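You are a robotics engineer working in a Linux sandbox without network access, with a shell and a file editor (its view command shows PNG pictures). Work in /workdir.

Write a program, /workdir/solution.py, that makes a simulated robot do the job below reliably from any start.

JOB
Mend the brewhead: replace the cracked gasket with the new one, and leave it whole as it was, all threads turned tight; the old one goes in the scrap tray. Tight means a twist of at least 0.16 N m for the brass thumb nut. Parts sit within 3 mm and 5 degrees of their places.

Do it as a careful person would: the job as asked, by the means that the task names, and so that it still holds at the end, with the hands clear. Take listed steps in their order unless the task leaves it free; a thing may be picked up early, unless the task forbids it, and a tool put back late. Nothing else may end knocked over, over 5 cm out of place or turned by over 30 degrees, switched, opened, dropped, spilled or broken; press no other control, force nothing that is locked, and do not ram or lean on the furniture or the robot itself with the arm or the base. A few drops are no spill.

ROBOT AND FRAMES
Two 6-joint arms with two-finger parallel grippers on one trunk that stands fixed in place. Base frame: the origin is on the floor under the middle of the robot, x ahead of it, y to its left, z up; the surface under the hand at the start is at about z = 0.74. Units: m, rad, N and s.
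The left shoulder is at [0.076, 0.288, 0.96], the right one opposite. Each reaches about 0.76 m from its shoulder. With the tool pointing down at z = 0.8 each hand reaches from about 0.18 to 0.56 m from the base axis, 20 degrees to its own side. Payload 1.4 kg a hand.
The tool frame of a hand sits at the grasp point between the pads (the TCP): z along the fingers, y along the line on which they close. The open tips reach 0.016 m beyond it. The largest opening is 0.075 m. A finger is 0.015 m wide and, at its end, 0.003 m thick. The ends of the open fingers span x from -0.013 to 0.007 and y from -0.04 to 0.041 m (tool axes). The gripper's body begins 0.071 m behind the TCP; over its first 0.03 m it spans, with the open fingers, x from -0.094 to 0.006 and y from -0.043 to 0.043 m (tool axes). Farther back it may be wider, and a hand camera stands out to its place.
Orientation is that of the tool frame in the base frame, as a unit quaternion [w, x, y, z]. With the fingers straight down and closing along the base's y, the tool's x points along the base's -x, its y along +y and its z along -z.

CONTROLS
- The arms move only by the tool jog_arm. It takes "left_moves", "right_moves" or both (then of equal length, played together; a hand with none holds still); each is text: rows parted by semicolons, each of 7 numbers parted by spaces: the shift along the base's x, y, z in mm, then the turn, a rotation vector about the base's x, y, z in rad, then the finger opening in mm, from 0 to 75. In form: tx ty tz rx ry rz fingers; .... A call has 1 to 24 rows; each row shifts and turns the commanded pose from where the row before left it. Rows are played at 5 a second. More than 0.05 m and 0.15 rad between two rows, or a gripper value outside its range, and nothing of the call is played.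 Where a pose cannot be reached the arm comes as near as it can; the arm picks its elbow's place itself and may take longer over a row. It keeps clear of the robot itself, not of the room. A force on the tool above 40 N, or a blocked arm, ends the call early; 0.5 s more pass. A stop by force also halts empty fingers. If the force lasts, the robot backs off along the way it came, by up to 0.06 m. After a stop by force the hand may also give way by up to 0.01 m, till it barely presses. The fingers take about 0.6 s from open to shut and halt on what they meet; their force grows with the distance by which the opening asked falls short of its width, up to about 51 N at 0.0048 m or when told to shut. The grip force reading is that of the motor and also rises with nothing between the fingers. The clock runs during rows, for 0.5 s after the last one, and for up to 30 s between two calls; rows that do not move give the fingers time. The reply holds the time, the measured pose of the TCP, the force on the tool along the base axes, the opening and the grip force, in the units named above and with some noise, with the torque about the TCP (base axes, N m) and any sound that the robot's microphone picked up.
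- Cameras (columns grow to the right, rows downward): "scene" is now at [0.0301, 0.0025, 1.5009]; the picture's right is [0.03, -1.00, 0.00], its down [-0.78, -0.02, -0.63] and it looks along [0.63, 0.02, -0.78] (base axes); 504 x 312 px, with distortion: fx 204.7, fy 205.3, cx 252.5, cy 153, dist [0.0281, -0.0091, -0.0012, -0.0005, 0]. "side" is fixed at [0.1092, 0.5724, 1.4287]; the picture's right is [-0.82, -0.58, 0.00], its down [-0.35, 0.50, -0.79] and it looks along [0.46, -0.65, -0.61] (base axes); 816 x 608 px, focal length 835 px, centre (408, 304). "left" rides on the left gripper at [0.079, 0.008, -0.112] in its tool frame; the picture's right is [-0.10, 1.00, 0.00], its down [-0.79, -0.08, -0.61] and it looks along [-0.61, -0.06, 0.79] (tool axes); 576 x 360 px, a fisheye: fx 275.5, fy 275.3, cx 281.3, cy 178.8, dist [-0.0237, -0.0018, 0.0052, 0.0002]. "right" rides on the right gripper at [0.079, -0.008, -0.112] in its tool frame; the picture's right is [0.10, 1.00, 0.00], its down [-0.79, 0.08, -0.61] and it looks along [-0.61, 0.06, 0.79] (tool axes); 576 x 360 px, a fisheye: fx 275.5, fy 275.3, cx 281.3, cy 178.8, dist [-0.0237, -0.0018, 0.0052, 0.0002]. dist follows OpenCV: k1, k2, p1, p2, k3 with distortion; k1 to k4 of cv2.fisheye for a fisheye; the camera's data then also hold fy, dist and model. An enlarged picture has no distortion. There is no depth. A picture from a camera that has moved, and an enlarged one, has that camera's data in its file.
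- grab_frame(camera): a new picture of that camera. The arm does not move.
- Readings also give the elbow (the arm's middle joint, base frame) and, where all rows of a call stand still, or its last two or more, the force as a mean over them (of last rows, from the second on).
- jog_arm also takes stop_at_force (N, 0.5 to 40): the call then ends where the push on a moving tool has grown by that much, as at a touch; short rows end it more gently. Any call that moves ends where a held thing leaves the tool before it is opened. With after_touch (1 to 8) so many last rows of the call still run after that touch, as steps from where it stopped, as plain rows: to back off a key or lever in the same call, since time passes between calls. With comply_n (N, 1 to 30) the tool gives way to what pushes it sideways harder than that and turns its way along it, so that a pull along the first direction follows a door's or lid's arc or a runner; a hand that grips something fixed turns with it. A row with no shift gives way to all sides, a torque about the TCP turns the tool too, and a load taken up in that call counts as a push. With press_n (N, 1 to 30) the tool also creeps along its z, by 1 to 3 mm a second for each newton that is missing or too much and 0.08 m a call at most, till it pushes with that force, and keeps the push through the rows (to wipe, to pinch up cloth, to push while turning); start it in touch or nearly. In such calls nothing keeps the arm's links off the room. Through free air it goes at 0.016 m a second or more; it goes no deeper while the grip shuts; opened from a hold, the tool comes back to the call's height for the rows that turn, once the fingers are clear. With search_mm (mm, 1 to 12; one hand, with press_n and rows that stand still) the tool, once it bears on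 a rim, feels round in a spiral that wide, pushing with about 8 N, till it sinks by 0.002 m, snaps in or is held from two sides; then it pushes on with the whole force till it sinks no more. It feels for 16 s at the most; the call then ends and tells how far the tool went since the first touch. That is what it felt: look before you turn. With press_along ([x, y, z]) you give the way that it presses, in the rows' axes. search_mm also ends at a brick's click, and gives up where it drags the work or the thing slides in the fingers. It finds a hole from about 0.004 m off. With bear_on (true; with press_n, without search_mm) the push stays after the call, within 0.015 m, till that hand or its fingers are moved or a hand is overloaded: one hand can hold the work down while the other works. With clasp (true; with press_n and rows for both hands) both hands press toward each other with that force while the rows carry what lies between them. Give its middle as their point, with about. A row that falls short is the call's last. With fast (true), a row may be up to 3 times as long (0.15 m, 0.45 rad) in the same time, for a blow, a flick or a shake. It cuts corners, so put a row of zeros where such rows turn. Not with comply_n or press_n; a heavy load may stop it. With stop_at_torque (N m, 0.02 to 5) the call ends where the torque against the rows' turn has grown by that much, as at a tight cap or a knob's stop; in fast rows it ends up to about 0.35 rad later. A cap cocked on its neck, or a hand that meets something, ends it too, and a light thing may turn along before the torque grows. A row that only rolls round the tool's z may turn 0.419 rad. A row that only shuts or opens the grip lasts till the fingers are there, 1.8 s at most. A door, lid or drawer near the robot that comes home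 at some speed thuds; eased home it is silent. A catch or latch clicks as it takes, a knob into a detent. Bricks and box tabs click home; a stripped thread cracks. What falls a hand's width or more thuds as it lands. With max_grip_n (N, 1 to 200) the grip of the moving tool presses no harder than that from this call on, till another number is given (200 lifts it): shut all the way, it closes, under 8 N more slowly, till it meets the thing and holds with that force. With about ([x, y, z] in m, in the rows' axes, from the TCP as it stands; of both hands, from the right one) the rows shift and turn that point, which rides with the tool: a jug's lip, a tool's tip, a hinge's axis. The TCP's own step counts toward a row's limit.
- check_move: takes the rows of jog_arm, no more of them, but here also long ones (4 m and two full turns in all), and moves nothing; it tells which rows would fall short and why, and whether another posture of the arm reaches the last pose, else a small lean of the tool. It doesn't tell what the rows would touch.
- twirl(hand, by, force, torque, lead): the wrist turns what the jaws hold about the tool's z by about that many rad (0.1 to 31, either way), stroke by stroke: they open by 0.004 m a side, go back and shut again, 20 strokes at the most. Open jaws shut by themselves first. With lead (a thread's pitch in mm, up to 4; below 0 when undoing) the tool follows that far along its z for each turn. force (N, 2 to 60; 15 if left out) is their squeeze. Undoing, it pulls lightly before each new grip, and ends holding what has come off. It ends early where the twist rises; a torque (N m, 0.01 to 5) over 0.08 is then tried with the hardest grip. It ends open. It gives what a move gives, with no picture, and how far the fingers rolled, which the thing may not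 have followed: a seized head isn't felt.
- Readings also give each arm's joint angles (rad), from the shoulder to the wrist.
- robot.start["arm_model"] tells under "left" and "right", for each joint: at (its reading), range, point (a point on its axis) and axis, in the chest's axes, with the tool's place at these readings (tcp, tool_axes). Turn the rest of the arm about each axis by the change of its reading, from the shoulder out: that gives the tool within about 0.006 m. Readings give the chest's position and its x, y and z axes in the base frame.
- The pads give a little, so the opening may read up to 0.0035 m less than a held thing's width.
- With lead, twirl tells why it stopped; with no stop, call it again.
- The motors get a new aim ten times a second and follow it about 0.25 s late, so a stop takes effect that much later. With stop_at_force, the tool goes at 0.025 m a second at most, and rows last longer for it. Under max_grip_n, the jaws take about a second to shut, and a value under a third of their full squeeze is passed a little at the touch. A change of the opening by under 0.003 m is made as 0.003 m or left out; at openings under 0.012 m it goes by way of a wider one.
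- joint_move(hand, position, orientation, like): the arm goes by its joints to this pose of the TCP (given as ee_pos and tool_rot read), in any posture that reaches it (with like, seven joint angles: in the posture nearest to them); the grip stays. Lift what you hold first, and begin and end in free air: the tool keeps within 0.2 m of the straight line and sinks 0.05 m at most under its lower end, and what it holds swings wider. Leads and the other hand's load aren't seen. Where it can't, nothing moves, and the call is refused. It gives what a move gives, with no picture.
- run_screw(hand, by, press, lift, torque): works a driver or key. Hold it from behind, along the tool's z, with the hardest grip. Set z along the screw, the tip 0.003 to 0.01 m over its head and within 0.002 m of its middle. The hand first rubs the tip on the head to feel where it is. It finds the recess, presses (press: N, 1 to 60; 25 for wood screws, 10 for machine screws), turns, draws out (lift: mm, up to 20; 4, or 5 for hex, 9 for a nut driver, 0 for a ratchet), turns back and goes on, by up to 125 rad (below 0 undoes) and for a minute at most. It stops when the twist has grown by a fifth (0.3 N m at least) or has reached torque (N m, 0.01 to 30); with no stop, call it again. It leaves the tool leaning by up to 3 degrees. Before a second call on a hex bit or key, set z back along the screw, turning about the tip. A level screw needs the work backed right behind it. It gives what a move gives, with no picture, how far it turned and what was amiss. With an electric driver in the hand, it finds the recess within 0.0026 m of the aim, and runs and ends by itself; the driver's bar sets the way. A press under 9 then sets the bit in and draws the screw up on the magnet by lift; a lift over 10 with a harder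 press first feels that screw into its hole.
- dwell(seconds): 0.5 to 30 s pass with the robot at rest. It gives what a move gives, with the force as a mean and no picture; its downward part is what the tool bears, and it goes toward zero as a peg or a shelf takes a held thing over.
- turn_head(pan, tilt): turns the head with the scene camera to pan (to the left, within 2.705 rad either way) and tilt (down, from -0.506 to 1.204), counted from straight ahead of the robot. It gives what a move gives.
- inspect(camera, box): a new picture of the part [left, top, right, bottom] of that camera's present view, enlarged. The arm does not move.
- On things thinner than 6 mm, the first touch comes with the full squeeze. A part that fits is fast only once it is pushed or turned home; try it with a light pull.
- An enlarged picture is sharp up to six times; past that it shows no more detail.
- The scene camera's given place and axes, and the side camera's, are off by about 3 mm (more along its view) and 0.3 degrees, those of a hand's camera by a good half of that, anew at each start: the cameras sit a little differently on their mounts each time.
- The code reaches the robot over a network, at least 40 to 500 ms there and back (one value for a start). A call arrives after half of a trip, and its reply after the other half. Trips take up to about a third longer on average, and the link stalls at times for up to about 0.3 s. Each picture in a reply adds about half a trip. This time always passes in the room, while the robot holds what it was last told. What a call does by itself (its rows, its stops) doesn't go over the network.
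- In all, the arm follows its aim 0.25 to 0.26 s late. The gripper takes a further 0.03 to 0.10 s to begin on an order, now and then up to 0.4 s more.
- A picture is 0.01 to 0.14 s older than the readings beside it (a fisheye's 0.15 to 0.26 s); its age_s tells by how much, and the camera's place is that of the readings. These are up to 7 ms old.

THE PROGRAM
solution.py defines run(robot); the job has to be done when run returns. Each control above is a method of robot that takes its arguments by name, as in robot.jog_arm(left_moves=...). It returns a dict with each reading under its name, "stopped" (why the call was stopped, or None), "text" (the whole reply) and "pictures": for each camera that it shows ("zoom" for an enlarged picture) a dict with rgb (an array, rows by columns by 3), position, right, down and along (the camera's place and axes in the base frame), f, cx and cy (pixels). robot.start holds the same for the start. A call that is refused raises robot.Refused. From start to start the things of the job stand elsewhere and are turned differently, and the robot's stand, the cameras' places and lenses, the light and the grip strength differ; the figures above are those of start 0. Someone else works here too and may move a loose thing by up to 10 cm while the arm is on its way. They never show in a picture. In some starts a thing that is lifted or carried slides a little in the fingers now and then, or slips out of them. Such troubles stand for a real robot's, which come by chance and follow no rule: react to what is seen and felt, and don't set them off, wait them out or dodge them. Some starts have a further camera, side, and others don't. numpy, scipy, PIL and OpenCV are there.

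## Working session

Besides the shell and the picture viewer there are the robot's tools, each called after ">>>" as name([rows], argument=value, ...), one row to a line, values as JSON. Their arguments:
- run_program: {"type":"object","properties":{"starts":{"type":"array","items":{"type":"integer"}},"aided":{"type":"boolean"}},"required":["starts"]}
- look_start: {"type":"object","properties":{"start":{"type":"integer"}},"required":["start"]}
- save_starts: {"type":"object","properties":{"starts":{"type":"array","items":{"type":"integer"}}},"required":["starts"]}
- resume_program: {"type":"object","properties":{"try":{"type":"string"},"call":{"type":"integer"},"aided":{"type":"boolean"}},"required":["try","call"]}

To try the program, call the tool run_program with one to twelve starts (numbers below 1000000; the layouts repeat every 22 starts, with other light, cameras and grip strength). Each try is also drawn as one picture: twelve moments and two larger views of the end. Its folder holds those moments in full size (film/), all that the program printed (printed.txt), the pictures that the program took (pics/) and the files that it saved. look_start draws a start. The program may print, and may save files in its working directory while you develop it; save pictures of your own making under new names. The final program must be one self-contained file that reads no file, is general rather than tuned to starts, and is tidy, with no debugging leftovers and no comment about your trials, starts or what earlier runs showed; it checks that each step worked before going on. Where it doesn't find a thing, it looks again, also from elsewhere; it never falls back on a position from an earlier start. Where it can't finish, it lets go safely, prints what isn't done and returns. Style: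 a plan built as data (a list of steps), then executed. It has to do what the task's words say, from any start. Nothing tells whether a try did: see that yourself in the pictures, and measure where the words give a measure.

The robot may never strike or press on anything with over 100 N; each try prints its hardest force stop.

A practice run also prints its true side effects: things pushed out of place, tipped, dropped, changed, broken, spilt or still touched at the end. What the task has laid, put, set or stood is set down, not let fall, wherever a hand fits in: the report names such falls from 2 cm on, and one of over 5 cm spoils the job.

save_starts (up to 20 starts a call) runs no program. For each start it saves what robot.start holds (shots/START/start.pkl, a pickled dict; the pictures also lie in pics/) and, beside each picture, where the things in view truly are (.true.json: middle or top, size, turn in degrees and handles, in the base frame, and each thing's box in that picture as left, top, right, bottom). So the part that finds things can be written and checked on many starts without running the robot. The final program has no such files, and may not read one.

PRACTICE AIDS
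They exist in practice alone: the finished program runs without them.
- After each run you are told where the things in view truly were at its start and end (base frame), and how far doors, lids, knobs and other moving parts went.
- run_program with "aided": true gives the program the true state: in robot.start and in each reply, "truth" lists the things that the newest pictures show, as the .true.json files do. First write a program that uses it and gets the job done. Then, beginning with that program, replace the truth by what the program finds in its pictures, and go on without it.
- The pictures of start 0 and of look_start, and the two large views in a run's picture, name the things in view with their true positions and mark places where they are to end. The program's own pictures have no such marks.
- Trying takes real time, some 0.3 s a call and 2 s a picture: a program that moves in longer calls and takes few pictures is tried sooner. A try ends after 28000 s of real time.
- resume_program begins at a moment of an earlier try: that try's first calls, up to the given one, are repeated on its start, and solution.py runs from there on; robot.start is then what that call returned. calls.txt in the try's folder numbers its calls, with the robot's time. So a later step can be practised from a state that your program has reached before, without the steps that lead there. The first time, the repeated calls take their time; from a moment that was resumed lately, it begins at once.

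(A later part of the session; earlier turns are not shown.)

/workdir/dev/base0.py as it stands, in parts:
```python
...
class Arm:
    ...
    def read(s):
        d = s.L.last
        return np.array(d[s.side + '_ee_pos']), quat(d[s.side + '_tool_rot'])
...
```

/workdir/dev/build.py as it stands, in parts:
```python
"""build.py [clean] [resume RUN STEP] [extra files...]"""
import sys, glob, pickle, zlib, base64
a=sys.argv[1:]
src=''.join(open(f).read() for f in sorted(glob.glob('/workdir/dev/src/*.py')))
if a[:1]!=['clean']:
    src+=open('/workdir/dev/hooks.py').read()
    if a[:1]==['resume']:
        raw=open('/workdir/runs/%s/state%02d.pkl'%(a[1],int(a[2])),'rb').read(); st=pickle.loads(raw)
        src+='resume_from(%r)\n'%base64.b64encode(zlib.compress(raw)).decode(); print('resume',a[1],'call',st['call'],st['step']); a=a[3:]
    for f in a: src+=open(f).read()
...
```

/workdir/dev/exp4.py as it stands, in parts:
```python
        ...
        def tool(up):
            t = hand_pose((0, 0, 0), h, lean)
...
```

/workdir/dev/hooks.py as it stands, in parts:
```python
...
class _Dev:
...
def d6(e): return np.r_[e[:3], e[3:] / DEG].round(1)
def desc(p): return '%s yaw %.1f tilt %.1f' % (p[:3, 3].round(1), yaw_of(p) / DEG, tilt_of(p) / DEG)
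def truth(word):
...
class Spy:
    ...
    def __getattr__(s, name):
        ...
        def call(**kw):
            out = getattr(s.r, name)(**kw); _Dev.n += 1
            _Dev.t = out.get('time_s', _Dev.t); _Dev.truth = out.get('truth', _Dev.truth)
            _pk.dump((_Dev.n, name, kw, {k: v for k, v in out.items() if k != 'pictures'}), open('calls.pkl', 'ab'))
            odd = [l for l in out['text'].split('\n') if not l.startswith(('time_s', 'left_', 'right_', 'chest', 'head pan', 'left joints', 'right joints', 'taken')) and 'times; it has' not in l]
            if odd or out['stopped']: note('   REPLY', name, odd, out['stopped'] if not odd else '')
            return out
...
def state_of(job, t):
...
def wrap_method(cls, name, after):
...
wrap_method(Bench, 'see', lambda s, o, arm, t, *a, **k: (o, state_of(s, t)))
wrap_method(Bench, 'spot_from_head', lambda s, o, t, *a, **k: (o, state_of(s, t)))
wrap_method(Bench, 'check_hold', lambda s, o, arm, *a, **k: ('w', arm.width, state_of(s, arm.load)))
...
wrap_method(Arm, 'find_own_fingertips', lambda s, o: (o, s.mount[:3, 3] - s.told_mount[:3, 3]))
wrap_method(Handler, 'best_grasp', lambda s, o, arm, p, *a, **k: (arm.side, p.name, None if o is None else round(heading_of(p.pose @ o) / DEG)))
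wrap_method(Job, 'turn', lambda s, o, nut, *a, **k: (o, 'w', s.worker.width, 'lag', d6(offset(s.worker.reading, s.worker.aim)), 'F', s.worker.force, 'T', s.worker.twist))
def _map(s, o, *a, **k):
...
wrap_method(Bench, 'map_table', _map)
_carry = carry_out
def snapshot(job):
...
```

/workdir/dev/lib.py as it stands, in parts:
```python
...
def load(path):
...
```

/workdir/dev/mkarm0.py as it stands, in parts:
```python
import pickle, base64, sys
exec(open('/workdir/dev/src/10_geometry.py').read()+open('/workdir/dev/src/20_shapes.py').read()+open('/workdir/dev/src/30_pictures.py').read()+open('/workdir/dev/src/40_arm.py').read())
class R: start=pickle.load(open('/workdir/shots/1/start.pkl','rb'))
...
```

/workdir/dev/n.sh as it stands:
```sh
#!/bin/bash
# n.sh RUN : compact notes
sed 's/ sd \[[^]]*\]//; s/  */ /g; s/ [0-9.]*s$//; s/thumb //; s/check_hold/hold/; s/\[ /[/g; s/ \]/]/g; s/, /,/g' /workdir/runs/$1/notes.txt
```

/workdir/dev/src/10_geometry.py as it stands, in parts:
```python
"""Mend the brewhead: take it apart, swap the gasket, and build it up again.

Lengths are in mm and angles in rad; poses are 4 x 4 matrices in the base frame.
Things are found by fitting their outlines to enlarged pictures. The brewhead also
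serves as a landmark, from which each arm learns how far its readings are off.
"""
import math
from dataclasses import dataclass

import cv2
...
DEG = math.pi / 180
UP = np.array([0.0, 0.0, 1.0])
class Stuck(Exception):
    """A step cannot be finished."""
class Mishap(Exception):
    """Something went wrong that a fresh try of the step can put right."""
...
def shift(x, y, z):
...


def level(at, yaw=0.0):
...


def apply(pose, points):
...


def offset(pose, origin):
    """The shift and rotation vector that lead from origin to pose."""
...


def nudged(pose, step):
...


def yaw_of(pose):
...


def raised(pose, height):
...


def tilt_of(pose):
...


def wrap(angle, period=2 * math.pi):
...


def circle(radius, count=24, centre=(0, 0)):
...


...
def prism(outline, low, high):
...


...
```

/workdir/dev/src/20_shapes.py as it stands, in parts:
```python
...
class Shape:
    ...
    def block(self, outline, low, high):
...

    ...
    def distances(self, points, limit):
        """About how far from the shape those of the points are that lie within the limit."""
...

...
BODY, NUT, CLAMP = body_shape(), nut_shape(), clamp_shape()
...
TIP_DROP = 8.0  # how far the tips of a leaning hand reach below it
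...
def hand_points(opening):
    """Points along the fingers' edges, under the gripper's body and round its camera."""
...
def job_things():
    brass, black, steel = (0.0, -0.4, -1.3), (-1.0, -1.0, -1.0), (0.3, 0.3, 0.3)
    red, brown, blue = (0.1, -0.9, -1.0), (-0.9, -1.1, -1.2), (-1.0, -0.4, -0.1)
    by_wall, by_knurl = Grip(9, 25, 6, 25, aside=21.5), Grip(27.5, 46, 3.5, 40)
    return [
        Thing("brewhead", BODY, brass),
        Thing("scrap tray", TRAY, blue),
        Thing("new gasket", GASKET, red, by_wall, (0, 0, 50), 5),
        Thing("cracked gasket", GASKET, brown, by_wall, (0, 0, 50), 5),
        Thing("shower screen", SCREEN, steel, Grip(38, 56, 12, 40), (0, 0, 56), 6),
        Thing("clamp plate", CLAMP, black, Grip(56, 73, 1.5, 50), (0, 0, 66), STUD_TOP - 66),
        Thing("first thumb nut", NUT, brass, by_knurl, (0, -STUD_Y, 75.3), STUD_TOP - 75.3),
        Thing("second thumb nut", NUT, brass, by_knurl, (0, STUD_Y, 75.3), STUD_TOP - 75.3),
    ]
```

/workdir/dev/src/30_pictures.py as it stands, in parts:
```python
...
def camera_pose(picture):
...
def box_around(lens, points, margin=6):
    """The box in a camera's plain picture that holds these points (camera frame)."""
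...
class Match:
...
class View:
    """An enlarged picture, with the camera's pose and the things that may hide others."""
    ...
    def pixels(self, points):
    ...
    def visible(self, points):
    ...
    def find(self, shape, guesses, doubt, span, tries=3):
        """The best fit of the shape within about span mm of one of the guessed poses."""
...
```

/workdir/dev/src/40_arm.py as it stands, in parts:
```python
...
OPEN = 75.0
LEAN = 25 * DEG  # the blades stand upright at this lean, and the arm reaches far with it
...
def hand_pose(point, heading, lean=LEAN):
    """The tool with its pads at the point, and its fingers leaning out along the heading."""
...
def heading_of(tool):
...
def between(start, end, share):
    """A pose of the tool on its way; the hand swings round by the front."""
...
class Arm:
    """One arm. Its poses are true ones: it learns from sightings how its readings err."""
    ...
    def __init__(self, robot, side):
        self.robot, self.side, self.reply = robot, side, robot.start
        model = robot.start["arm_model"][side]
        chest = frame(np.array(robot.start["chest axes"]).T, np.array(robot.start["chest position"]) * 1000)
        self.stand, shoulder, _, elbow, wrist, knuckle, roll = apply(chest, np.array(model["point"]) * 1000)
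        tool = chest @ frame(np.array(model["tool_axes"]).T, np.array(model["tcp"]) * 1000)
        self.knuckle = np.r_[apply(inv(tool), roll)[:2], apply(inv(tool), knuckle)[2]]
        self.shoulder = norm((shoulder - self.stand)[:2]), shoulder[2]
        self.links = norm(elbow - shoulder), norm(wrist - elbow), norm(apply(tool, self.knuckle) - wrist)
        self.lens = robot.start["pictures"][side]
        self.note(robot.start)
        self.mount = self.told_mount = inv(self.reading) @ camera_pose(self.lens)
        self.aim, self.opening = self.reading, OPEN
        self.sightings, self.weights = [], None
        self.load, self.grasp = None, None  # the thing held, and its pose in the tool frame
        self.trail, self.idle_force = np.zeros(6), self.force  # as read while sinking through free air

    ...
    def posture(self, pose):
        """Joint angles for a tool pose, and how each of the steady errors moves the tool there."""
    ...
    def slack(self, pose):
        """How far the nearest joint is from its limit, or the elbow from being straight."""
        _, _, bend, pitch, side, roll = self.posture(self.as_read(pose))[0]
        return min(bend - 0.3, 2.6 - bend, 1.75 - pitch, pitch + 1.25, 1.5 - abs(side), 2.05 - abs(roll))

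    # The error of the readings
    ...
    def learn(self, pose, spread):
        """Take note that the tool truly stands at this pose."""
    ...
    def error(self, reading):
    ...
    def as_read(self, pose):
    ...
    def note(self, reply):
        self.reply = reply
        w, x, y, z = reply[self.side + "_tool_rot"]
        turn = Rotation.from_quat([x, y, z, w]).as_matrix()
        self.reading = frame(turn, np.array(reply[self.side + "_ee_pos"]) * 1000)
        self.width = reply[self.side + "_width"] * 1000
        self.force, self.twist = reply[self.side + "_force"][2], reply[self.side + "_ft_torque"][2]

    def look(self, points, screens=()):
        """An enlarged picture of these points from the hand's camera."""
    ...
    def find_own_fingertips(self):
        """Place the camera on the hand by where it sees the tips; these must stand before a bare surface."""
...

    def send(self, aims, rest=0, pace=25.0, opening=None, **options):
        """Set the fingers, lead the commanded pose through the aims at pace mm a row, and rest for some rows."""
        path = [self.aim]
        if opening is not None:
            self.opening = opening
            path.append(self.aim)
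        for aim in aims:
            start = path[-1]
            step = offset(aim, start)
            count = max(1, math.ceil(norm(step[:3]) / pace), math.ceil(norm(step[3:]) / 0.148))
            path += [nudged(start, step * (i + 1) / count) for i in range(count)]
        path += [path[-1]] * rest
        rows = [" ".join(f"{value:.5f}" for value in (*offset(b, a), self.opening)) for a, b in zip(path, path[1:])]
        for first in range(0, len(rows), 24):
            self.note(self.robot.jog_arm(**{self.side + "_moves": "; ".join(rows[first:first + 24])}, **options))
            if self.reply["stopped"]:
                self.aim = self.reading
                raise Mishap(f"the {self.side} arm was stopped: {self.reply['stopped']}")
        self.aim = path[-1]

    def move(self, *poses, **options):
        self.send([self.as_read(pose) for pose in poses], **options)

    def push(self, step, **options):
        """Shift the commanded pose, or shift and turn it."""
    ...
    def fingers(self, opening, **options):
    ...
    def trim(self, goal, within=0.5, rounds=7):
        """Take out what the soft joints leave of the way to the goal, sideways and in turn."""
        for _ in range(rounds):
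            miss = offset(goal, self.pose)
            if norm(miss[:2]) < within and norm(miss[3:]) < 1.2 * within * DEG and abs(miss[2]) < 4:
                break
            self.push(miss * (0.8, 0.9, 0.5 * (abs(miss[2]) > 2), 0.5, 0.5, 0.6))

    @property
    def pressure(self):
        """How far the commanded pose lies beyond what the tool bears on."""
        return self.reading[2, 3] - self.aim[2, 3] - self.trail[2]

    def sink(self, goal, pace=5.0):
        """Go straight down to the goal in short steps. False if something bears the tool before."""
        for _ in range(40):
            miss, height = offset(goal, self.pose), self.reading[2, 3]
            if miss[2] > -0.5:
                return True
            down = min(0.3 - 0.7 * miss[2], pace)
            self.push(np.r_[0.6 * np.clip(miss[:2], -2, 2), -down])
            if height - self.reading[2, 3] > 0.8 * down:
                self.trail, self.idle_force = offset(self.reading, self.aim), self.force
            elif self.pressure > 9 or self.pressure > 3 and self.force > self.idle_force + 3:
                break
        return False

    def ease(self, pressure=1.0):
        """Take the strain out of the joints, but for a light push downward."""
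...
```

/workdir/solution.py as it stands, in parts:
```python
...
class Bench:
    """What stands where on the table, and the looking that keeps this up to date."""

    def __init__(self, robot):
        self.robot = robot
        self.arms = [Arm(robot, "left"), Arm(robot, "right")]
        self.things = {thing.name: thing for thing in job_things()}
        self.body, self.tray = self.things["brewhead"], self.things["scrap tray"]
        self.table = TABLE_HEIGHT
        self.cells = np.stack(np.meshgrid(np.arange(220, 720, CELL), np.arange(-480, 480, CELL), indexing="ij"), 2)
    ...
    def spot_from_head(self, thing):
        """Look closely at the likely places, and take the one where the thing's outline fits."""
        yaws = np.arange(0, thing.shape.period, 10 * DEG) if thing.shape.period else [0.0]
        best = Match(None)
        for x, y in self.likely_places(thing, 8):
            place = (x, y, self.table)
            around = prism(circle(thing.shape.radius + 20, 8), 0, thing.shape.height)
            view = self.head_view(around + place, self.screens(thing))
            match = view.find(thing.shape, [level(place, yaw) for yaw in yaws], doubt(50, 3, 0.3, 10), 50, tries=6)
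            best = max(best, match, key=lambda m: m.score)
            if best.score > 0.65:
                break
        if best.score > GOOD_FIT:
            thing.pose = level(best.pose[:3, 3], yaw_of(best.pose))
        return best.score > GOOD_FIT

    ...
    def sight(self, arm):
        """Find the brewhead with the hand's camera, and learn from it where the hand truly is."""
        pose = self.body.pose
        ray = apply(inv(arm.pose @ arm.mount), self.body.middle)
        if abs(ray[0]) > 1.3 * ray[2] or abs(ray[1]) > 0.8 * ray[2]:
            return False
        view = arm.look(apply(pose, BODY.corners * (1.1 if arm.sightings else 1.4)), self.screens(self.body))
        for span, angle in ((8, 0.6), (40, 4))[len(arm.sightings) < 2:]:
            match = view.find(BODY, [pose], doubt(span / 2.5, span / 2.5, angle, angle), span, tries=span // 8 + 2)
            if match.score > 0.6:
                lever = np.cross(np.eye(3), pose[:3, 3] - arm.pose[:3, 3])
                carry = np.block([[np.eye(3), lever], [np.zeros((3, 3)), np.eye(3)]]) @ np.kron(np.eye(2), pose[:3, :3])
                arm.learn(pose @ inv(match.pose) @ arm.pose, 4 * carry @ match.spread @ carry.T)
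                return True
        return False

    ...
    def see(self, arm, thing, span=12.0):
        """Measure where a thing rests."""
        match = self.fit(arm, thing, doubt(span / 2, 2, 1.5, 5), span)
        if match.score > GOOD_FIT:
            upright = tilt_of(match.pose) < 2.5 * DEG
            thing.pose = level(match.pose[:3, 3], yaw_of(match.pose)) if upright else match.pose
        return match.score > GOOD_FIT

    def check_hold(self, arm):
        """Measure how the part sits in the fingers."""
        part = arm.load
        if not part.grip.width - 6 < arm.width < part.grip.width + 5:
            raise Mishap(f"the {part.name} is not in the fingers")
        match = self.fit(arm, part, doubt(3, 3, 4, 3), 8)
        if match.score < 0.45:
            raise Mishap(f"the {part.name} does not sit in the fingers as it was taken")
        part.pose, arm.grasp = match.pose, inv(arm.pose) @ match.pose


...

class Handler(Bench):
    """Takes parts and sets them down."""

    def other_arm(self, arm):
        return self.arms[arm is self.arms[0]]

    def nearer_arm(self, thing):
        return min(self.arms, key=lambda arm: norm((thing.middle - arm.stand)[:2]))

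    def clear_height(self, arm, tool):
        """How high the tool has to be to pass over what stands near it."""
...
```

View /workdir/pics/m.png

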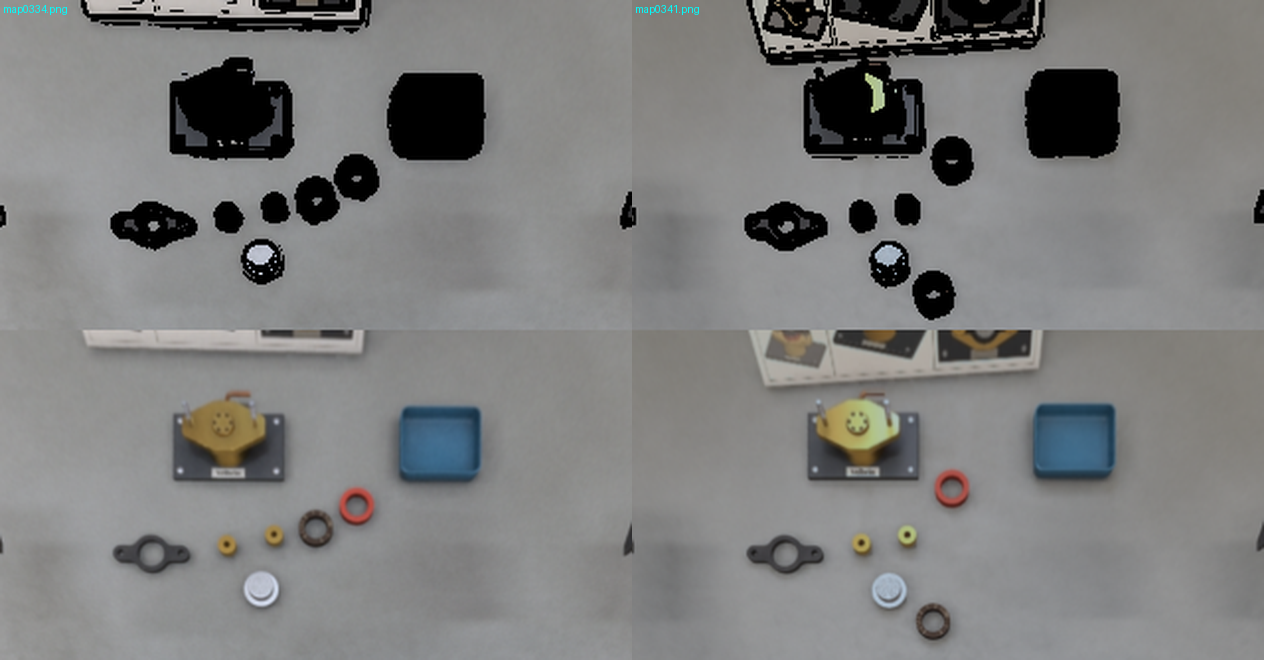

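```bash
cd /workdir/dev && cp -r src src_010 && python3 - <<'E'
import re
def sub(path, a, b):
    s=open(path).read(); assert s.count(a)==1,(path,a,s.count(a)); open(path,'w').write(s.replace(a,b))
p='src/20_shapes.py'
sub(p,'''    brass, black, steel = (0.0, -0.4, -1.3), (-1.0, -1.0, -1.0), (0.3, 0.3, 0.3)
    red, brown, blue = (0.1, -0.9, -1.0), (-0.9, -1.1, -1.2), (-1.0, -0.4, -0.1)
''','''    brass, black, steel = (0.0, -0.25, -0.95), (-0.8, -0.8, -0.8), (0.3, 0.3, 0.4)
    red, brown, blue = (0.1, -0.75, -0.85), (-0.6, -0.75, -0.85), (-0.85, -0.3, -0.05)
''')
p='src/40_arm.py'
sub(p,'''self.posture(self.as_read(pose))[0]
        return min(bend - 0.3, 2.6 - bend, 1.75 - pitch, pitch + 1.25, 1.5 - abs(side), 2.05 - abs(roll))
''','''self.posture(nudged(pose, -self.error(pose)))[0]
        return min(bend - 0.3, 2.6 - bend, 1.75 - pitch, pitch + 1.25, 1.5 - abs(side), 2.05 - abs(roll))

    def reaches(self, pose):
        """Whether the arm gets to the pose without meeting the robot's trunk."""
        return "short" not in self.robot.check_move(**self.rows([self.aim, self.as_read(pose)]))["text"]
''')
s=open(p).read()
a=s.index('    def send(self'); b=s.index('    def move(self')
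s=s[:a]+'''    def rows(self, path):
        rows = [(*offset(after, before), self.opening) for before, after in zip(path, path[1:])]
        return {self.side + "_moves": "; ".join(" ".join(f"{value:.5f}" for value in row) for row in rows)}

    def send(self, aims, rest=0, pace=25.0, opening=None, **options):
        """Set the fingers, lead the commanded pose through the aims at pace mm a row, and rest for some rows."""
        path = [self.aim]
        if opening is not None:
            self.opening = opening
            path.append(self.aim)
        for aim in aims:
            start = path[-1]
            step = offset(aim, start)
            count = max(1, math.ceil(norm(step[:3]) / pace), math.ceil(norm(step[3:]) / 0.148))
            path += [nudged(start, step * (i + 1) / count) for i in range(count)]
        path += [path[-1]] * rest
        for first in range(0, len(path) - 1, 24):
            piece = path[first:first + 25]
            self.note(self.robot.jog_arm(**self.rows(piece), **options))
            self.aim = self.reading if self.stopped or "out of reach" in self.reply["text"] else piece[-1]
            if self.stopped and "stop_at_torque" not in options:
                raise Mishap(self.stopped)

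'''+s[b:]
open(p,'w').write(s)
sub(p,'''        self.reply = reply
        w, x''','''        self.reply, self.stopped = reply, reply.get("stopped")
        w, x''')
sub(p,'self.robot, self.side, self.reply = robot, side, robot.start','self.robot, self.side = robot, side')
sub(p,'''                break
            self.push(miss * (0.8, 0.9, 0.5 * (abs(miss[2]) > 2), 0.5, 0.5, 0.6))
''','''                return
            self.push(miss * (0.8, 0.9, 0.5 * (abs(miss[2]) > 2), 0.5, 0.5, 0.6))
        if norm(offset(goal, self.pose)[:2]) > 4:
            raise Mishap(f"the {self.side} hand does not get to its place")

    @property
    def lag(self):
        """From the commanded pose to where the tool has got."""
        return offset(self.reading, self.aim)
''')
sub(p,'return self.reading[2, 3] - self.aim[2, 3] - self.trail[2]','return self.lag[2] - self.trail[2]')
sub(p,'self.trail, self.idle_force = offset(self.reading, self.aim), self.force','self.trail, self.idle_force = self.lag, self.force')
E
cat > src/50_bench.py <<'E'
# ---------------------------------------------------------------- finding things

TABLE_HEIGHT = 740.0
CELL = 3.0  # size of a cell in the plan view of the table
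GOOD_FIT = 0.55


def doubt(sideways, height, tilt, turn):
    return np.array([sideways, sideways, height, tilt * DEG, tilt * DEG, turn * DEG])


def cells_around(centre, half_x, half_y):
    grid = np.meshgrid(np.arange(-half_x, half_x, CELL), np.arange(-half_y, half_y, CELL), indexing="ij")
    return np.stack(grid, 2) + centre


WORKTOP = cells_around((460, 0), 260, 480)


def likely_places(thing, cells, colours, busy, count=6):
    """Where a plan view shows patches that may be the thing, the likeliest first."""
    likeness = np.exp(-2 * norm(colours - thing.colour, axis=2) ** 2) - math.exp(-2 * norm(thing.colour) ** 2)
    likeness = (likeness.clip(0) * cv2.dilate(busy.astype(np.uint8), np.ones((5, 5)))).astype(np.float32)
    size = min(thing.shape.radius, 40) / CELL
    patches = cv2.GaussianBlur(likeness, (0, 0), 0.8 * size) - cv2.GaussianBlur(likeness, (0, 0), 2 * size)
    if thing.pose is not None:
        patches /= 1 + (norm(cells - thing.middle[:2], axis=2) / 150) ** 2
    peaks = (patches == cv2.dilate(patches, np.ones((15, 15)))) & (patches > 0)
    return cells[peaks][np.argsort(-patches[peaks])[:count]]


class Bench:
    """What stands where on the table, and the looking that keeps this up to date."""

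    def __init__(self, robot):
        self.robot = robot
        self.arms = [Arm(robot, "left"), Arm(robot, "right")]
        self.things = {thing.name: thing for thing in job_things()}
        self.body, self.tray = self.things["brewhead"], self.things["scrap tray"]
        self.table = TABLE_HEIGHT
        self.head_lens = None

    def seat(self, part):
        return self.body.pose @ shift(*part.seat)

    def others(self, thing):
        for arm in self.arms:
            if arm.load:
                arm.load.pose = arm.pose @ arm.grasp
        return [other for other in self.things.values() if other is not thing and other.pose is not None]

    def screens(self, thing):
        return [(other.shape, other.pose) for other in self.others(thing)]

    def accept(self, thing, match):
        """Take a good fit as the pose in which the thing rests."""
        if match.score > GOOD_FIT:
            upright = tilt_of(match.pose) < 2.5 * DEG
            thing.pose = level(match.pose[:3, 3], yaw_of(match.pose)) if upright else match.pose
        return match.score > GOOD_FIT

    # From afar

    def turn_head(self, pan, tilt):
        self.robot.turn_head(pan=pan, tilt=tilt)
        self.head_lens = self.robot.grab_frame(camera="scene")["pictures"]["scene"]

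    def head_view(self, points, screens=()):
        local = apply(inv(camera_pose(self.head_lens)), points)
        picture = self.robot.inspect(camera="scene", box=box_around(self.head_lens, local))["pictures"]["zoom"]
        return View(picture, camera_pose(picture), local[:, 2].mean(), screens)

    def plan_view(self, look, cells, screens=()):
        """The colours of these cells of the table, and which are not bare; the screens are left out."""
        logs, shown = [], []
        for strip in np.array_split(cells, 2, axis=1):
            points = np.insert(strip.reshape(-1, 2), 2, self.table + 6, axis=1)
            view = look(points, screens)
            grid = view.pixels(points).reshape(strip.shape).astype(np.float32)
            logs.append(np.log(cv2.remap(cv2.GaussianBlur(view.rgb, (0, 0), 1), grid, None, cv2.INTER_LINEAR) + 10))
            shown.append(view.visible(points).reshape(strip.shape[:2]).astype(np.uint8))
        logs, shown = np.hstack(logs), cv2.erode(np.hstack(shown), np.ones((5, 5))) > 0
        colours = (logs - np.median(logs[shown], axis=0)) * shown[..., None]
        slopes = np.hypot(cv2.Sobel(logs, -1, 1, 0), cv2.Sobel(logs, -1, 0, 1)).max(2) / 8
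        return colours, shown & ((slopes > 0.05) | (np.ptp(colours, axis=2) > 0.4))

    def spot(self, look, cells, thing):
        """Look closely at the likely places, and take the one where the thing's outline fits."""
        shape, screens = thing.shape, self.screens(thing)
        yaws = np.arange(-shape.period / 2, shape.period / 2 + DEG, 10 * DEG)
        yaws += 0 if thing.pose is None else yaw_of(thing.pose)
        best = Match(None)
        for x, y in likely_places(thing, cells, *self.plan_view(look, cells, screens)):
            place = (x, y, self.table)
            view = look(prism(circle(shape.radius + 20, 8), 0, shape.height) + place, screens)
            match = view.find(shape, [level(place, yaw) for yaw in yaws], doubt(50, 3, 0.3, 10), 50, tries=6)
            best = max(best, match, key=lambda m: m.score)
            if best.score > 0.65:
                break
        return self.accept(thing, best)

    # From close by

    def sight(self, arm):
        """Find the brewhead with the hand's camera, and learn from it where the hand truly is."""
        pose = self.body.pose
        ray = apply(inv(arm.pose @ arm.mount), self.body.middle)
        if abs(ray[0]) > 1.3 * ray[2] or abs(ray[1]) > 0.8 * ray[2]:
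            return
        view = arm.look(apply(pose, BODY.corners * (1.1 if arm.sightings else 1.4)), self.screens(self.body))
        for span, angle in ((8, 0.6), (40, 4))[len(arm.sightings) < 2:]:
            match = view.find(BODY, [pose], doubt(span / 2.5, span / 2.5, angle, angle), span, tries=span // 8 + 2)
            if match.score > 0.6:
                lever = np.cross(np.eye(3), pose[:3, 3] - arm.pose[:3, 3])
                carry = np.block([[np.eye(3), lever], [np.zeros((3, 3)), np.eye(3)]]) @ np.kron(np.eye(2), pose[:3, :3])
                arm.learn(pose @ inv(match.pose) @ arm.pose, 4 * carry @ match.spread @ carry.T)
                return

    def fit(self, arm, thing, unsure, span, drops=(0,)):
        """Fit the thing's outline near where it is thought to be, or by one of the drops lower."""
        screens, shape = self.screens(thing), thing.shape
        guesses = [raised(thing.pose, -drop) for drop in drops]
        around = shape.middle + (shape.corners - shape.middle) * (1 + span / shape.radius)
        view = arm.look(np.concatenate([apply(guess, around) for guess in guesses]), screens)
        return view.find(shape, guesses, unsure, span, tries=2 + len(drops))

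    def see(self, arm, thing, span=12.0):
        """Measure where a thing rests."""
        return self.accept(thing, self.fit(arm, thing, doubt(span / 2, 2, 1.5, 5), span))

    def see_fallen(self, arm, part):
        """Find a part below the place where it left the fingers."""
        drops = np.arange(max(part.pose[2, 3] - self.table, 0), -1, -8)
        part.pose = level(part.pose[:3, 3], yaw_of(part.pose))
        return self.accept(part, self.fit(arm, part, doubt(15, 5, 8, 10), 30, drops))

    def check_hold(self, arm):
        """Measure how the part sits in the fingers."""
        part = arm.load
        if arm.width < 3:
            raise Mishap(f"the {part.name} has left the fingers")
        for span in (8, 16):
            match = self.fit(arm, part, doubt(3, 3, 4, 3) * span / 8, span)
            if match.score > GOOD_FIT:
                part.pose, arm.grasp = match.pose, inv(arm.pose) @ match.pose
                return


E
cat > src/60_hands.py <<'E'
# ---------------------------------------------------------------- handling things

HOVER = 24.0
SWINGS = np.arange(-80, 81, 10) * DEG  # headings of a hand, from the arm's own bearing
LEANS = np.array([25, 10, -5, 40]) * DEG


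class Handler(Bench):
    """Takes parts and sets them down."""

    clutter = None  # the cells of the worktop that were not bare at the outset

    def other_arm(self, arm):
        return self.arms[arm is self.arms[0]]

    def nearer_arm(self, thing):
        return min(self.arms, key=lambda arm: norm((thing.middle - arm.stand)[:2]))

    # Getting about

    def clear_height(self, arm, tool):
        """How high the tool has to be to pass over what stands near it."""
        points = hand_points(arm.width)
        if arm.load:
            points = np.r_[points, apply(arm.grasp, arm.load.shape.corners)]
        points = apply(tool, points)
        rise = self.table + 18 - points[:, 2].min()
        for other in self.others(arm.load):
            corners = apply(other.pose, other.shape.corners)
            low, high = corners.min(0) - 15, corners.max(0) + 15
            near = ((points > low) & (points < high))[:, :2].all(1)
            rise = (high[2] - points[near, 2]).max(initial=rise)
        return tool[2, 3] + rise

    def travel(self, arm, goal, **options):
        """Go up as far as the way needs, across, and down to the goal."""
        start = arm.pose
        count = 2 + int(max(norm((goal - start)[:3, 3]) / 22, abs(heading_of(goal) - heading_of(start)) / 0.14))
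        path = [between(start, goal, share) for share in np.linspace(0, 1, count)]
        needs = [self.clear_height(arm, tool) for tool in path]
        heights = [min(max(needs[:i + 2]), max(needs[max(i - 1, 0):])) for i in range(count)]
        path = [raised(tool, max(0, height - tool[2, 3])) for tool, height in zip(path, heights)]
        arm.move(path[0], *path, path[-1], goal, rest=2, **options)

    def park(self, arm):
        goal = hand_pose((300, math.copysign(380, arm.stand[1]), self.table + 190), 0, 0)
        if norm((goal - arm.pose)[:3, 3]) > 40:
            self.travel(arm, goal)

    def search(self, thing):
        """Find a thing whose place is not known: with the head, and then with the hands."""
        for arm in self.arms:
            self.park(arm)
        for pan, tilt in ((0, 1.0), (0.35, 0.9), (-0.35, 1.1)):
            self.turn_head(pan, tilt)
            if self.spot(self.head_view, WORKTOP, thing):
                return
        centre = WORKTOP.mean((0, 1)) if thing.pose is None else thing.middle[:2]
        for arm in self.arms:
            for swing in (0, -60 * DEG, 60 * DEG):
                heading = arm.bearing(centre) + swing
                outlook = hand_pose(apply(level((*centre, self.table), heading), (-140, 0, 140)), heading, 10 * DEG)
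                if arm.reaches(outlook):
                    self.travel(arm, outlook)
                    if self.spot(arm.look, cells_around(centre, 140, 140), thing):
                        return
            self.park(arm)
        raise Stuck(f"the {thing.name} is nowhere to be seen")

    # Choosing how to hold a part

    def effort(self, arm, tool, part):
        """How awkward a pose of the open hand is; infinite if it is out of reach or in something."""
        slack = min(arm.slack(tool), arm.slack(raised(tool, 60)))
        if slack < 0.1:
            return math.inf
        points = apply(tool, hand_points(part.grip.opening))
        points = np.concatenate([points + UP * rise for rise in (0, 15, 30, 45)])
        gaps = np.concatenate([other.shape.distances(apply(inv(other.pose), points), 15)
                               for other in self.others(part)])
        if gaps.min(initial=0) < -0.5:
            return math.inf
        swing = wrap(heading_of(tool) - arm.bearing(tool[:3, 3]))
        return np.exp(-gaps / 4).sum() + 0.5 * swing ** 2 + 5 * max(0.0, 0.4 - slack)

    def best_turn(self, arm, part, hold, place, step):
        """The place, turned by so many steps that the part is set down best, and the effort of that."""
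        options = [(place @ level(0 * UP, yaw), abs(wrap(yaw))) for yaw in np.arange(0, 2 * math.pi, step)]
        efforts = [self.effort(arm, goal @ hold, part) + math.sqrt(yaw) for goal, yaw in options]
        return options[int(np.argmin(efforts))][0], min(efforts)

    def best_hold(self, arm, part, lean, place=None):
        """The handiest pose of the tool on the part, for taking it to the place; None if there is none."""
        grip, options = part.grip, []
        for swing in SWINGS:
            heading = arm.bearing(part.middle) + swing - yaw_of(part.pose)
            if part.shape is CLAMP and abs(math.cos(heading)) > 0.55:
                continue
            for aside in {grip.aside, -grip.aside}:
                hold = hand_pose(UP * (grip.tips + TIP_DROP), heading, lean) @ shift(0, aside, 0)
                options.append((self.effort(arm, part.pose @ hold, part), hold))
        options = cheapest(options, 16)
        if place is not None:
            options = [(effort + self.best_turn(arm, part, hold, place, part.shape.period or 10 * DEG)[1], hold)
                       for effort, hold in options]
        return next((hold for _, hold in cheapest(options, 6) if arm.reaches(part.pose @ hold)), None)

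    # Taking

    def straddle(self, arm, part, hold):
        """Bring the open fingers down round the part, which is looked at on the way."""
        self.park(self.other_arm(arm))
        self.travel(arm, raised(part.pose @ hold, HOVER), opening=part.grip.opening)
        self.sight(arm)
        expected = part.middle
        if not self.see(arm, part, 20):
            self.search(part)
        if norm(part.middle - expected) > 12 or norm(arm.pose[:3, 3] - expected) > 100:
            raise Mishap(f"the {part.name} was not where it was expected")
        arm.trim(raised(part.pose @ hold, HOVER), within=1.0)
        if not arm.sink(part.pose @ hold) and (arm.pose - part.pose @ hold)[2, 3] > 2:
            raise Mishap(f"the fingers met something above the {part.name}")

    def lift(self, arm, height):
        arm.push(UP * (height + 10), pace=6, rest=2)
        self.check_hold(arm)

    def pick_up(self, arm, part, hold):
        self.straddle(arm, part, hold)
        arm.fingers(0, max_grip_n=part.grip.squeeze)
        if abs(arm.width - part.grip.width) > 5.5:
            arm.fingers(part.grip.opening)
            raise Mishap(f"the fingers have missed the {part.name}")
        arm.load, arm.grasp = part, inv(arm.pose) @ part.pose
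        self.check_hold(arm)
        self.lift(arm, 12 + part.mouth * (part.pose[2, 3] > self.table + 20))

    def bring_near(self, arm, part):
        """Shift the part, with whichever hand gets at it, to where this arm can take it well."""
        holder = next((hand for hand in self.arms if hand.load is part), None)
        if holder is None:
            holds = ((hand, self.best_hold(hand, part, lean)) for hand in (arm, self.other_arm(arm)) for lean in LEANS)
            holder, hold = next((option for option in holds if option[1] is not None), (None, None))
            if holder is None:
                raise Stuck(f"no hand can get at the {part.name}")
            self.pick_up(holder, part, hold)
        self.lay_down(holder, arm)

    def take(self, arm, part, place):
        """Get the part into this hand, and tell in which pose it can go to the place."""
        for _ in range(4):
            if not any(hand.load for hand in self.arms):
                hold = self.best_hold(arm, part, LEAN, place)
                if hold is not None:
                    self.pick_up(arm, part, hold)
            if arm.load is part:
                goal, effort = self.best_turn(arm, part, inv(arm.grasp), place, part.shape.period or 5 * DEG)
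                if effort < math.inf:
                    return goal
            self.bring_near(arm, part)
        raise Stuck(f"the {part.name} cannot be held so that it goes to its place")

    # Setting down

    def lower(self, arm, goal, mouth=0.0):
        """Bring the held part over the goal, and down until it bears on something."""
        self.travel(arm, raised(goal, mouth + HOVER) @ inv(arm.grasp))
        self.sight(arm)
        self.check_hold(arm)
        arm.trim(raised(goal, mouth + HOVER) @ inv(arm.grasp), within=1.0 if mouth else 2.0)
        if mouth:
            arm.sink(raised(goal, mouth + 6) @ inv(arm.grasp))
            self.sight(arm)
            self.check_hold(arm)
            arm.trim(raised(goal, mouth + 5) @ inv(arm.grasp), within=0.4)
        arm.sink(raised(goal, -8) @ inv(arm.grasp), pace=3 if mouth else 5)
        self.check_hold(arm)

    def release(self, arm):
        """Let go of the held part, rise, and see that it has stayed."""
        part = arm.load
        arm.ease()
        arm.fingers(part.grip.opening)
        arm.load = None
        arm.push(UP * (HOVER + 8), pace=10, rest=2)
        self.sight(arm)
        if not self.see(arm, part):
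            raise Mishap(f"the {part.name} has not stayed where it was put")

    def lay_down(self, arm, taker):
        """Set the held part on a bare piece of the table that the taker reaches well, too."""
        part = arm.load
        room = cv2.distanceTransform((~self.clutter).astype(np.uint8), cv2.DIST_L2, 5) * CELL
        for other in self.others(part):
            room = np.minimum(room, norm(WORKTOP - other.middle[:2], axis=2) - other.shape.radius)
        lacks = [part.shape.radius + 42 - room, 345 - WORKTOP[..., 0]]
        for hand in self.arms:
            distance = norm(WORKTOP - hand.stand[:2], axis=2)
            lacks.append(abs(distance - 390) - 70 if hand in (arm, taker) else 540 - distance)
        between_arms = self.body.middle[1] if arm is taker else (arm.stand[1] + taker.stand[1]) / 2
        cost = norm(WORKTOP - (400, between_arms), axis=2) + 10 * np.maximum(0, lacks).sum(0)
        for _ in range(12):
            spot = WORKTOP[np.unravel_index(cost.argmin(), cost.shape)]
            nearby = norm(WORKTOP - spot, axis=2) < 30
            place = level((*spot, self.table), yaw_of(self.body.pose))
            goal, effort = self.best_turn(arm, part, inv(arm.grasp), place, 15 * DEG)
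            if effort < math.inf and arm.reaches(goal @ inv(arm.grasp)):
                break
            cost[nearby] = math.inf
        else:
            raise Stuck(f"there is no room for the {part.name}")
        self.lower(arm, goal)
        if part.pose[2, 3] > self.table + 6:
            self.clutter |= nearby
            raise Mishap(f"something lies where the {part.name} was to go")
        self.release(arm)

    # After a mishap

    def recover(self):
        """Take the hands out of whatever they are in, and find what they have lost."""
        for arm in self.arms:
            lost = arm.load if arm.width < 3 else None
            if lost:
                lost.pose, arm.load = arm.pose @ arm.grasp, None
            elif not arm.load and arm.opening == 0:
                arm.fingers(min(arm.width + 18, OPEN))
            rise = self.clear_height(arm, arm.pose) - arm.pose[2, 3]
            if rise > 0:
                arm.push(UP * (rise + 8), pace=8, rest=2)
            if lost:
                arm.fingers(OPEN)
                if not self.see_fallen(arm, lost):
                    self.search(lost)

    def let_go(self):
        """Set down what is still held, and take the hands away."""
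        with suppress(Stuck, Mishap, self.robot.Refused):
            self.recover()
        for arm in self.arms:
            with suppress(Stuck, Mishap, self.robot.Refused):
                if arm.load:
                    self.lay_down(arm, arm)
            with suppress(Mishap, self.robot.Refused):
                self.park(arm)


E
python3 - <<'E'
p='/workdir/dev/src/60_hands.py'
s=open(p).read()
s=s.replace('''

class Handler(Bench):''','''

def cheapest(options, count):
    """The best few of these pairs of an effort and a pose, without the impossible ones."""
    return sorted((option for option in options if option[0] < math.inf), key=lambda option: option[0])[:count]


class Handler(Bench):''')
open(p,'w').write(s)
p='/workdir/dev/src/10_geometry.py'
s=open(p).read()
s=s.replace('import math\n','import math\nfrom contextlib import suppress\n')
open(p,'w').write(s)
E
cat > src/70_job.py <<'E'
# ---------------------------------------------------------------- the job

PITCH = 1.25  # of the studs' thread
THREAD = 7.5  # how far above its seat a nut leaves the thread
PULL = 18.0  # how far the commanded pose rises to try whether a nut is free
BACKLASH = 9.0  # how far the commanded pose may turn back before the tool follows
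TIGHT = 0.34  # N m; about twice what the job asks for, since the reading is rough
UNDO, DO_UP = 1, -1


class Job(Handler):
    """The steps of the plan. Each can be begun again after a mishap."""

    idle_twist = 0.1  # N m, as read while a nut runs freely down its thread

    @property
    def worker(self):
        return self.nearer_arm(self.body)

    def height(self, part):
        """How far above its seat the part is."""
        return (part.pose - self.seat(part))[2, 3]

    def lines_up(self, part, up_to):
        """Whether the part stands straight over its seat, and no more than so far above it."""
        aside = norm((part.pose - self.seat(part))[:2, 3])
        return aside < 3 and tilt_of(part.pose) < 4.5 * DEG and -3 < self.height(part) < up_to

    def survey(self, body, *loose):
        self.search(body)
        self.table = body.pose[2, 3]
        self.clutter = self.plan_view(self.head_view, WORKTOP)[1]
        for thing in self.things.values():
            if thing.seat and thing not in loose:
                thing.pose = self.seat(thing)
        for thing in loose:
            self.search(thing)

    def gauge_arms(self):
        """Show each hand's camera its own fingertips, and the brewhead from several sides."""
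        for arm in (self.other_arm(self.worker), self.worker):
            self.park(self.other_arm(arm))
            arm.find_own_fingertips()
            middle = self.body.pose[:3, 3]
            bearing = arm.bearing(middle)
            short = max(50.0, norm((middle - arm.stand)[:2]) - 480)
            for swing, height in ((0, 150), (-35, 135), (35, 135)):
                point = apply(level(middle, bearing), (-short, -swing, height))
                self.travel(arm, hand_pose(point, bearing + swing * DEG))
                self.sight(arm)
            if len(arm.sightings) < 2:
                raise Mishap(f"the {arm.side} hand's camera does not find the brewhead")

    # Thumb nuts

    def stance(self, nut, heading):
        """The tool's pose with the fingers round a nut on its stud."""
        return hand_pose(apply(self.seat(nut), UP * (self.height(nut) + nut.grip.tips + TIP_DROP)), heading)

    def sweep(self, nut, way):
        """The headings between which the hand turns a nut this way."""
        arm, top = self.worker, apply(self.seat(nut), UP * NUT.height)
        bearing, half = arm.bearing(top), 58 * DEG
        while half > 15 * DEG and min(arm.slack(hand_pose(top, bearing + side * half)) for side in (1, -1)) < 0.2:
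            half -= 4 * DEG
        return bearing - way * half, bearing + way * half

    def helix(self, nut, end, step=0.146):
        """Poses that lead the hand, with the push that it has now, along the thread to a heading."""
        arm, stud = self.worker, self.seat(nut)
        start, angle = inv(stud) @ raised(arm.pose, -arm.lag[2]), end - heading_of(arm.pose)
        turns = np.linspace(0, angle, math.ceil(abs(angle) / step) + 1)[1:]
        return [stud @ level(UP * turn * PITCH / (2 * math.pi), turn) @ start for turn in turns]

    def reach_nut(self, nut, way):
        """Put the open fingers round the nut, ready for a stroke."""
        heading = self.sweep(nut, way)[0] - yaw_of(nut.pose)
        self.straddle(self.worker, nut, hand_pose(UP * (nut.grip.tips + TIP_DROP), heading))
        self.sight(self.worker)

    def strokes(self, nut, way, count):
        """Yield the heading at which each stroke ends. After each, go back and look at the nut."""
        arm, (start, end) = self.worker, self.sweep(nut, way)
        for _ in range(count):
            lag = arm.lag[:3]
            yield end
            if abs(arm.width - nut.grip.width) > 5:
                raise Mishap(f"the fingers have lost the {nut.name}")
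            headings = np.linspace(end, start, math.ceil(abs(end - start) / 0.146) + 1)[1:]
            path = [raised(self.stance(nut, heading), BACKLASH - lag[2]) for heading in headings]
            arm.move(*path, shift(*-lag) @ self.stance(nut, start), opening=nut.grip.opening)
            if not self.see(arm, nut, 5) or not self.lines_up(nut, THREAD + 3):
                raise Mishap(f"the {nut.name} is not on its stud")
            arm.sink(raised(self.stance(nut, start), 3))

    def leave_nut(self, nut):
        arm = self.worker
        arm.ease(0)
        arm.fingers(nut.grip.opening)
        arm.push(UP * (HOVER + 8), pace=10, rest=2)
        self.sight(arm)
        if not self.see(arm, nut, 5) or not self.lines_up(nut, 2):
            raise Mishap(f"the {nut.name} is not down on the clamp plate")

    def unscrew(self, nut):
        arm = self.worker
        if arm.load is nut or not self.lines_up(nut, THREAD + 3):
            return
        start, end = self.sweep(nut, UNDO)
        for heading in (end, (start + end) / 2):
            self.travel(arm, raised(self.stance(nut, heading), HOVER))
            self.sight(arm)
        self.reach_nut(nut, UNDO)
        for count, end in enumerate(self.strokes(nut, UNDO, 60)):
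            arm.move(*self.helix(nut, end), opening=0, max_grip_n=nut.grip.squeeze)
            if self.height(nut) > THREAD - 1.5 or count > 20:
                before = arm.pose
                arm.push(UP * PULL, rest=1)
                if (arm.pose - before)[2, 3] > 4.5:
                    arm.load, arm.grasp = nut, inv(before) @ nut.pose
                    return self.lift(arm, 8)
        raise Stuck(f"the {nut.name} does not come off")

    def screw_on(self, nut):
        """Start the nut on its thread, and run it down until it meets the clamp plate."""
        arm = self.worker
        if arm.load is nut or not self.lines_up(nut, THREAD + 1.5):
            place = raised(self.seat(nut), THREAD)
            self.take(arm, nut, place)
            yaw = self.sweep(nut, DO_UP)[0] - heading_of(place @ inv(arm.grasp))
            self.insert(arm, place @ level(0 * UP, yaw), nut.mouth - THREAD)
            arm.load = None
        else:
            self.reach_nut(nut, DO_UP)
        for count, end in enumerate(self.strokes(nut, DO_UP, 60)):
            if count > 12 and self.height(nut) > THREAD - 1.5:
                break
            arm.move(*self.helix(nut, end), opening=0, max_grip_n=20 if count > 3 else 10, stop_at_torque=0.15)
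            if arm.stopped or arm.twist > self.idle_twist + 0.15:
                return self.leave_nut(nut)
            self.idle_twist += 0.2 * (arm.twist - self.idle_twist)
        self.unscrew(nut)
        raise Mishap(f"the {nut.name} does not run down its thread")

    def tighten(self, nut):
        arm = self.worker
        self.reach_nut(nut, DO_UP)
        for end in self.strokes(nut, DO_UP, 8):
            arm.fingers(0, max_grip_n=200)
            for pose in self.helix(nut, end, 4 * DEG):
                arm.move(pose)
                if arm.twist > self.idle_twist + TIGHT:
                    return self.leave_nut(nut)
        raise Stuck(f"the {nut.name} does not get tight")

    # The other parts

    def lay_aside(self, part):
        self.bring_near(self.worker, part)

    def scrap(self, part):
        arm, tray = self.nearer_arm(self.tray), self.tray
        self.take(arm, part, raised(tray.pose, 4))
        self.travel(arm, hand_pose(tray.middle + UP * 50, arm.bearing(tray.middle)))
        self.sight(arm)
        if not self.see(arm, tray, 25):
            self.search(tray)
            raise Mishap("the scrap tray was not where it was expected")
        self.lower(arm, self.take(arm, part, raised(tray.pose, 4)))
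        self.release(arm)
        if norm(part.middle - tray.middle) > 25:
            raise Mishap(f"the {part.name} does not lie in the scrap tray")

    def insert(self, arm, goal, mouth):
        """Lower the held part onto what it fits on; where it catches, try again a little aside."""
        part = arm.load
        self.lower(arm, goal, mouth)
        for x, y in ((0, 0), *circle(1.2, 6)):
            if (part.pose - goal)[2, 3] < 2 and tilt_of(part.pose) < 4 * DEG:
                return
            arm.ease(-BACKLASH - 5)
            self.sight(arm)
            self.check_hold(arm)
            arm.trim(shift(x, y, (part.pose - goal)[2, 3]) @ goal @ inv(arm.grasp), within=0.4)
            arm.sink(shift(x, y, -8) @ goal @ inv(arm.grasp), pace=3)
            self.check_hold(arm)
        self.lift(arm, mouth + 12)
        self.lay_down(arm, arm)
        raise Mishap(f"the {part.name} does not go into its place")

    def fit_part(self, part):
        arm = self.worker
        self.insert(arm, self.take(arm, part, self.seat(part)), part.mouth)
        self.release(arm)
        if not self.lines_up(part, 2.5):
            raise Mishap(f"the {part.name} does not sit in its place")

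    def stand_back(self):
        for arm in self.arms:
            self.park(arm)


PLAN = [
    ("find the brewhead, the new gasket and the tray", Job.survey, "brewhead", "new gasket", "scrap tray"),
    ("gauge the arms on the brewhead", Job.gauge_arms),
    ("undo the first thumb nut", Job.unscrew, "first thumb nut"),
    ("lay the first thumb nut aside", Job.lay_aside, "first thumb nut"),
    ("undo the second thumb nut", Job.unscrew, "second thumb nut"),
    ("lay the second thumb nut aside", Job.lay_aside, "second thumb nut"),
    ("take off the clamp plate", Job.lay_aside, "clamp plate"),
    ("take off the shower screen", Job.lay_aside, "shower screen"),
    ("put the cracked gasket in the scrap tray", Job.scrap, "cracked gasket"),
    ("fit the new gasket", Job.fit_part, "new gasket"),
    ("put the shower screen back", Job.fit_part, "shower screen"),
    ("put the clamp plate back", Job.fit_part, "clamp plate"),
    ("screw on the first thumb nut", Job.screw_on, "first thumb nut"),
    ("screw on the second thumb nut", Job.screw_on, "second thumb nut"),
    ("tighten the first thumb nut", Job.tighten, "first thumb nut"),
    ("tighten the second thumb nut", Job.tighten, "second thumb nut"),
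    ("take the hands clear", Job.stand_back),
]


def carry_out(job, step, tries=8):
    """Do a step of the plan; after a mishap, get clear and begin it again."""
    words, action, *names = step
    for attempt in range(tries):
        try:
            if attempt:
                job.recover()
            return action(job, *(job.things[name] for name in names))
        except Mishap as mishap:
            print(f"Trying to {words}: {mishap}.")
    raise Stuck(f"{tries} tries have failed")


def run(robot):
    job = Job(robot)
    for done, step in enumerate(PLAN):
        try:
            carry_out(job, step)
        except (Stuck, robot.Refused) as reason:
            job.let_go()
            print(f"Stopped: {reason}. Not done: " + "; ".join(words for words, *_ in PLAN[done:]) + ".")
            return
    print("The brewhead is mended, and the cracked gasket lies in the scrap tray.")
E
python3 - <<'E'
p='/workdir/dev/hooks.py'
s=open(p).read()
s=s.replace("wrap_method(Bench, 'spot_from_head', lambda s, o, t, *a, **k: (o, state_of(s, t)))","wrap_method(Bench, 'spot', lambda s, o, l, c, t, *a, **k: (o, state_of(s, t)))\nwrap_method(Bench, 'see_fallen', lambda s, o, arm, t, *a, **k: (o, state_of(s, t)))")
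s=s.replace("wrap_method(Handler, 'best_grasp', lambda s, o, arm, p, *a, **k: (arm.side, p.name,","wrap_method(Handler, 'best_hold', lambda s, o, arm, p, lean, *a, **k: (arm.side, p.name, round(lean / DEG),")
a=s.index("wrap_method(Job, 'turn'"); b=s.index("_carry = carry_out")
s=s[:a]+'''wrap_method(Arm, 'reaches', lambda s, o, p: None if o else (o, desc(p)))
_strokes = Job.strokes
def _spy_strokes(self, nut, way, count):
    a = self.worker
    for end in _strokes(self, nut, way, count):
        miss, lag = offset(a.pose, self.stance(nut, self.sweep(nut, way)[0]))[:3].round(1), a.lag[:3].round(1); z = a.pose[2, 3]
        try: yield end
        finally: note('stroke miss', miss, 'lag', lag, '->', d6(a.lag), 'dz', a.pose[2, 3] - z, 'w', a.width, 'F', a.force, 'T', a.twist)
Job.strokes = _spy_strokes
_leave = Job.leave_nut
def _spy_leave(self, nut):
    a = self.worker; note('leave_nut T', a.twist, 'idle', self.idle_twist, 'lag', d6(a.lag), 'turned', round((self.sweep(nut, DO_UP)[0] - heading_of(a.pose)) / DEG), truth('nut')); return _leave(self, nut)
Job.leave_nut = _spy_leave
def _map(s, o, *a, **k):
    im = np.clip(np.exp(o[0]) * 140, 0, 255).astype(np.uint8)
    cv2.imwrite('map%04d.png' % _Dev.n, np.r_[im, im * ~o[1][..., None]][::-1, ::-1, ::-1])
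wrap_method(Bench, 'plan_view', _map)
def _mishap_init(self, text): Exception.__init__(self, text); self.told = 1; note('MISHAP', text)
Mishap.__init__ = _mishap_init
'''+s[b:]
open(p,'w').write(s)
E
sed -i "s/if odd or out\['stopped'\]: note/if name != 'check_move' and (odd or out['stopped']): note/" hooks.py; python3 build.py
```

```text
1498 lines
```

```bash
cd /workdir/dev && cat > sub.py <<'E'
def sub(name, a, b):
    import glob
    path = name if '/' in name or name.endswith('.py') else glob.glob('/workdir/dev/src/%s*' % name)[0]
    s = open(path).read(); assert s.count(a) == 1, (path, a, s.count(a)); open(path, 'w').write(s.replace(a, b))
E
python3 - <<'E'
from sub import sub
sub('40','''            if self.stopped and "stop_at_torque" not in options:
                raise Mishap(self.stopped)
''','''            if self.stopped:
                if "stop_at_torque" in options:
                    return
                raise Mishap(self.stopped)
''')
sub('60','for hand in (arm, self.other_arm(arm)) for lean in LEANS)','for lean in LEANS for hand in (arm, self.other_arm(arm)))')
sub('60','''        if not self.see(arm, part, 20):
            self.search(part)
        if norm(part.middle - expected) > 12 or norm(arm.pose[:3, 3] - expected) > 100:
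''','''        seen = self.see(arm, part, 20)
        if not seen:
            self.search(part)
        if not seen or norm(part.middle - expected) > 12:
''')
E
python3 build.py; wc -l src/*.py | tail -1
cat > sum.sh <<'E'
#!/bin/bash
# sum.sh RUNPREFIX : mishaps, weak fits and the outcome of each try
for d in $(ls -dv /workdir/runs/$1_start*); do r=$(basename $d); echo "== $r $(tail -1 $d/notes.txt | cut -d']' -f1)] $(tail -1 $d/printed.txt | cut -c1-60)"; /workdir/dev/n.sh $r | grep 'MISHAP\|FAILED\|see False\|see_fallen\|spot False\|out of reach' | cut -c1-${2:-130} | head -${3:-8}; done
E
chmod +x sum.sh
```

```text
1501 lines
 1365 total
```

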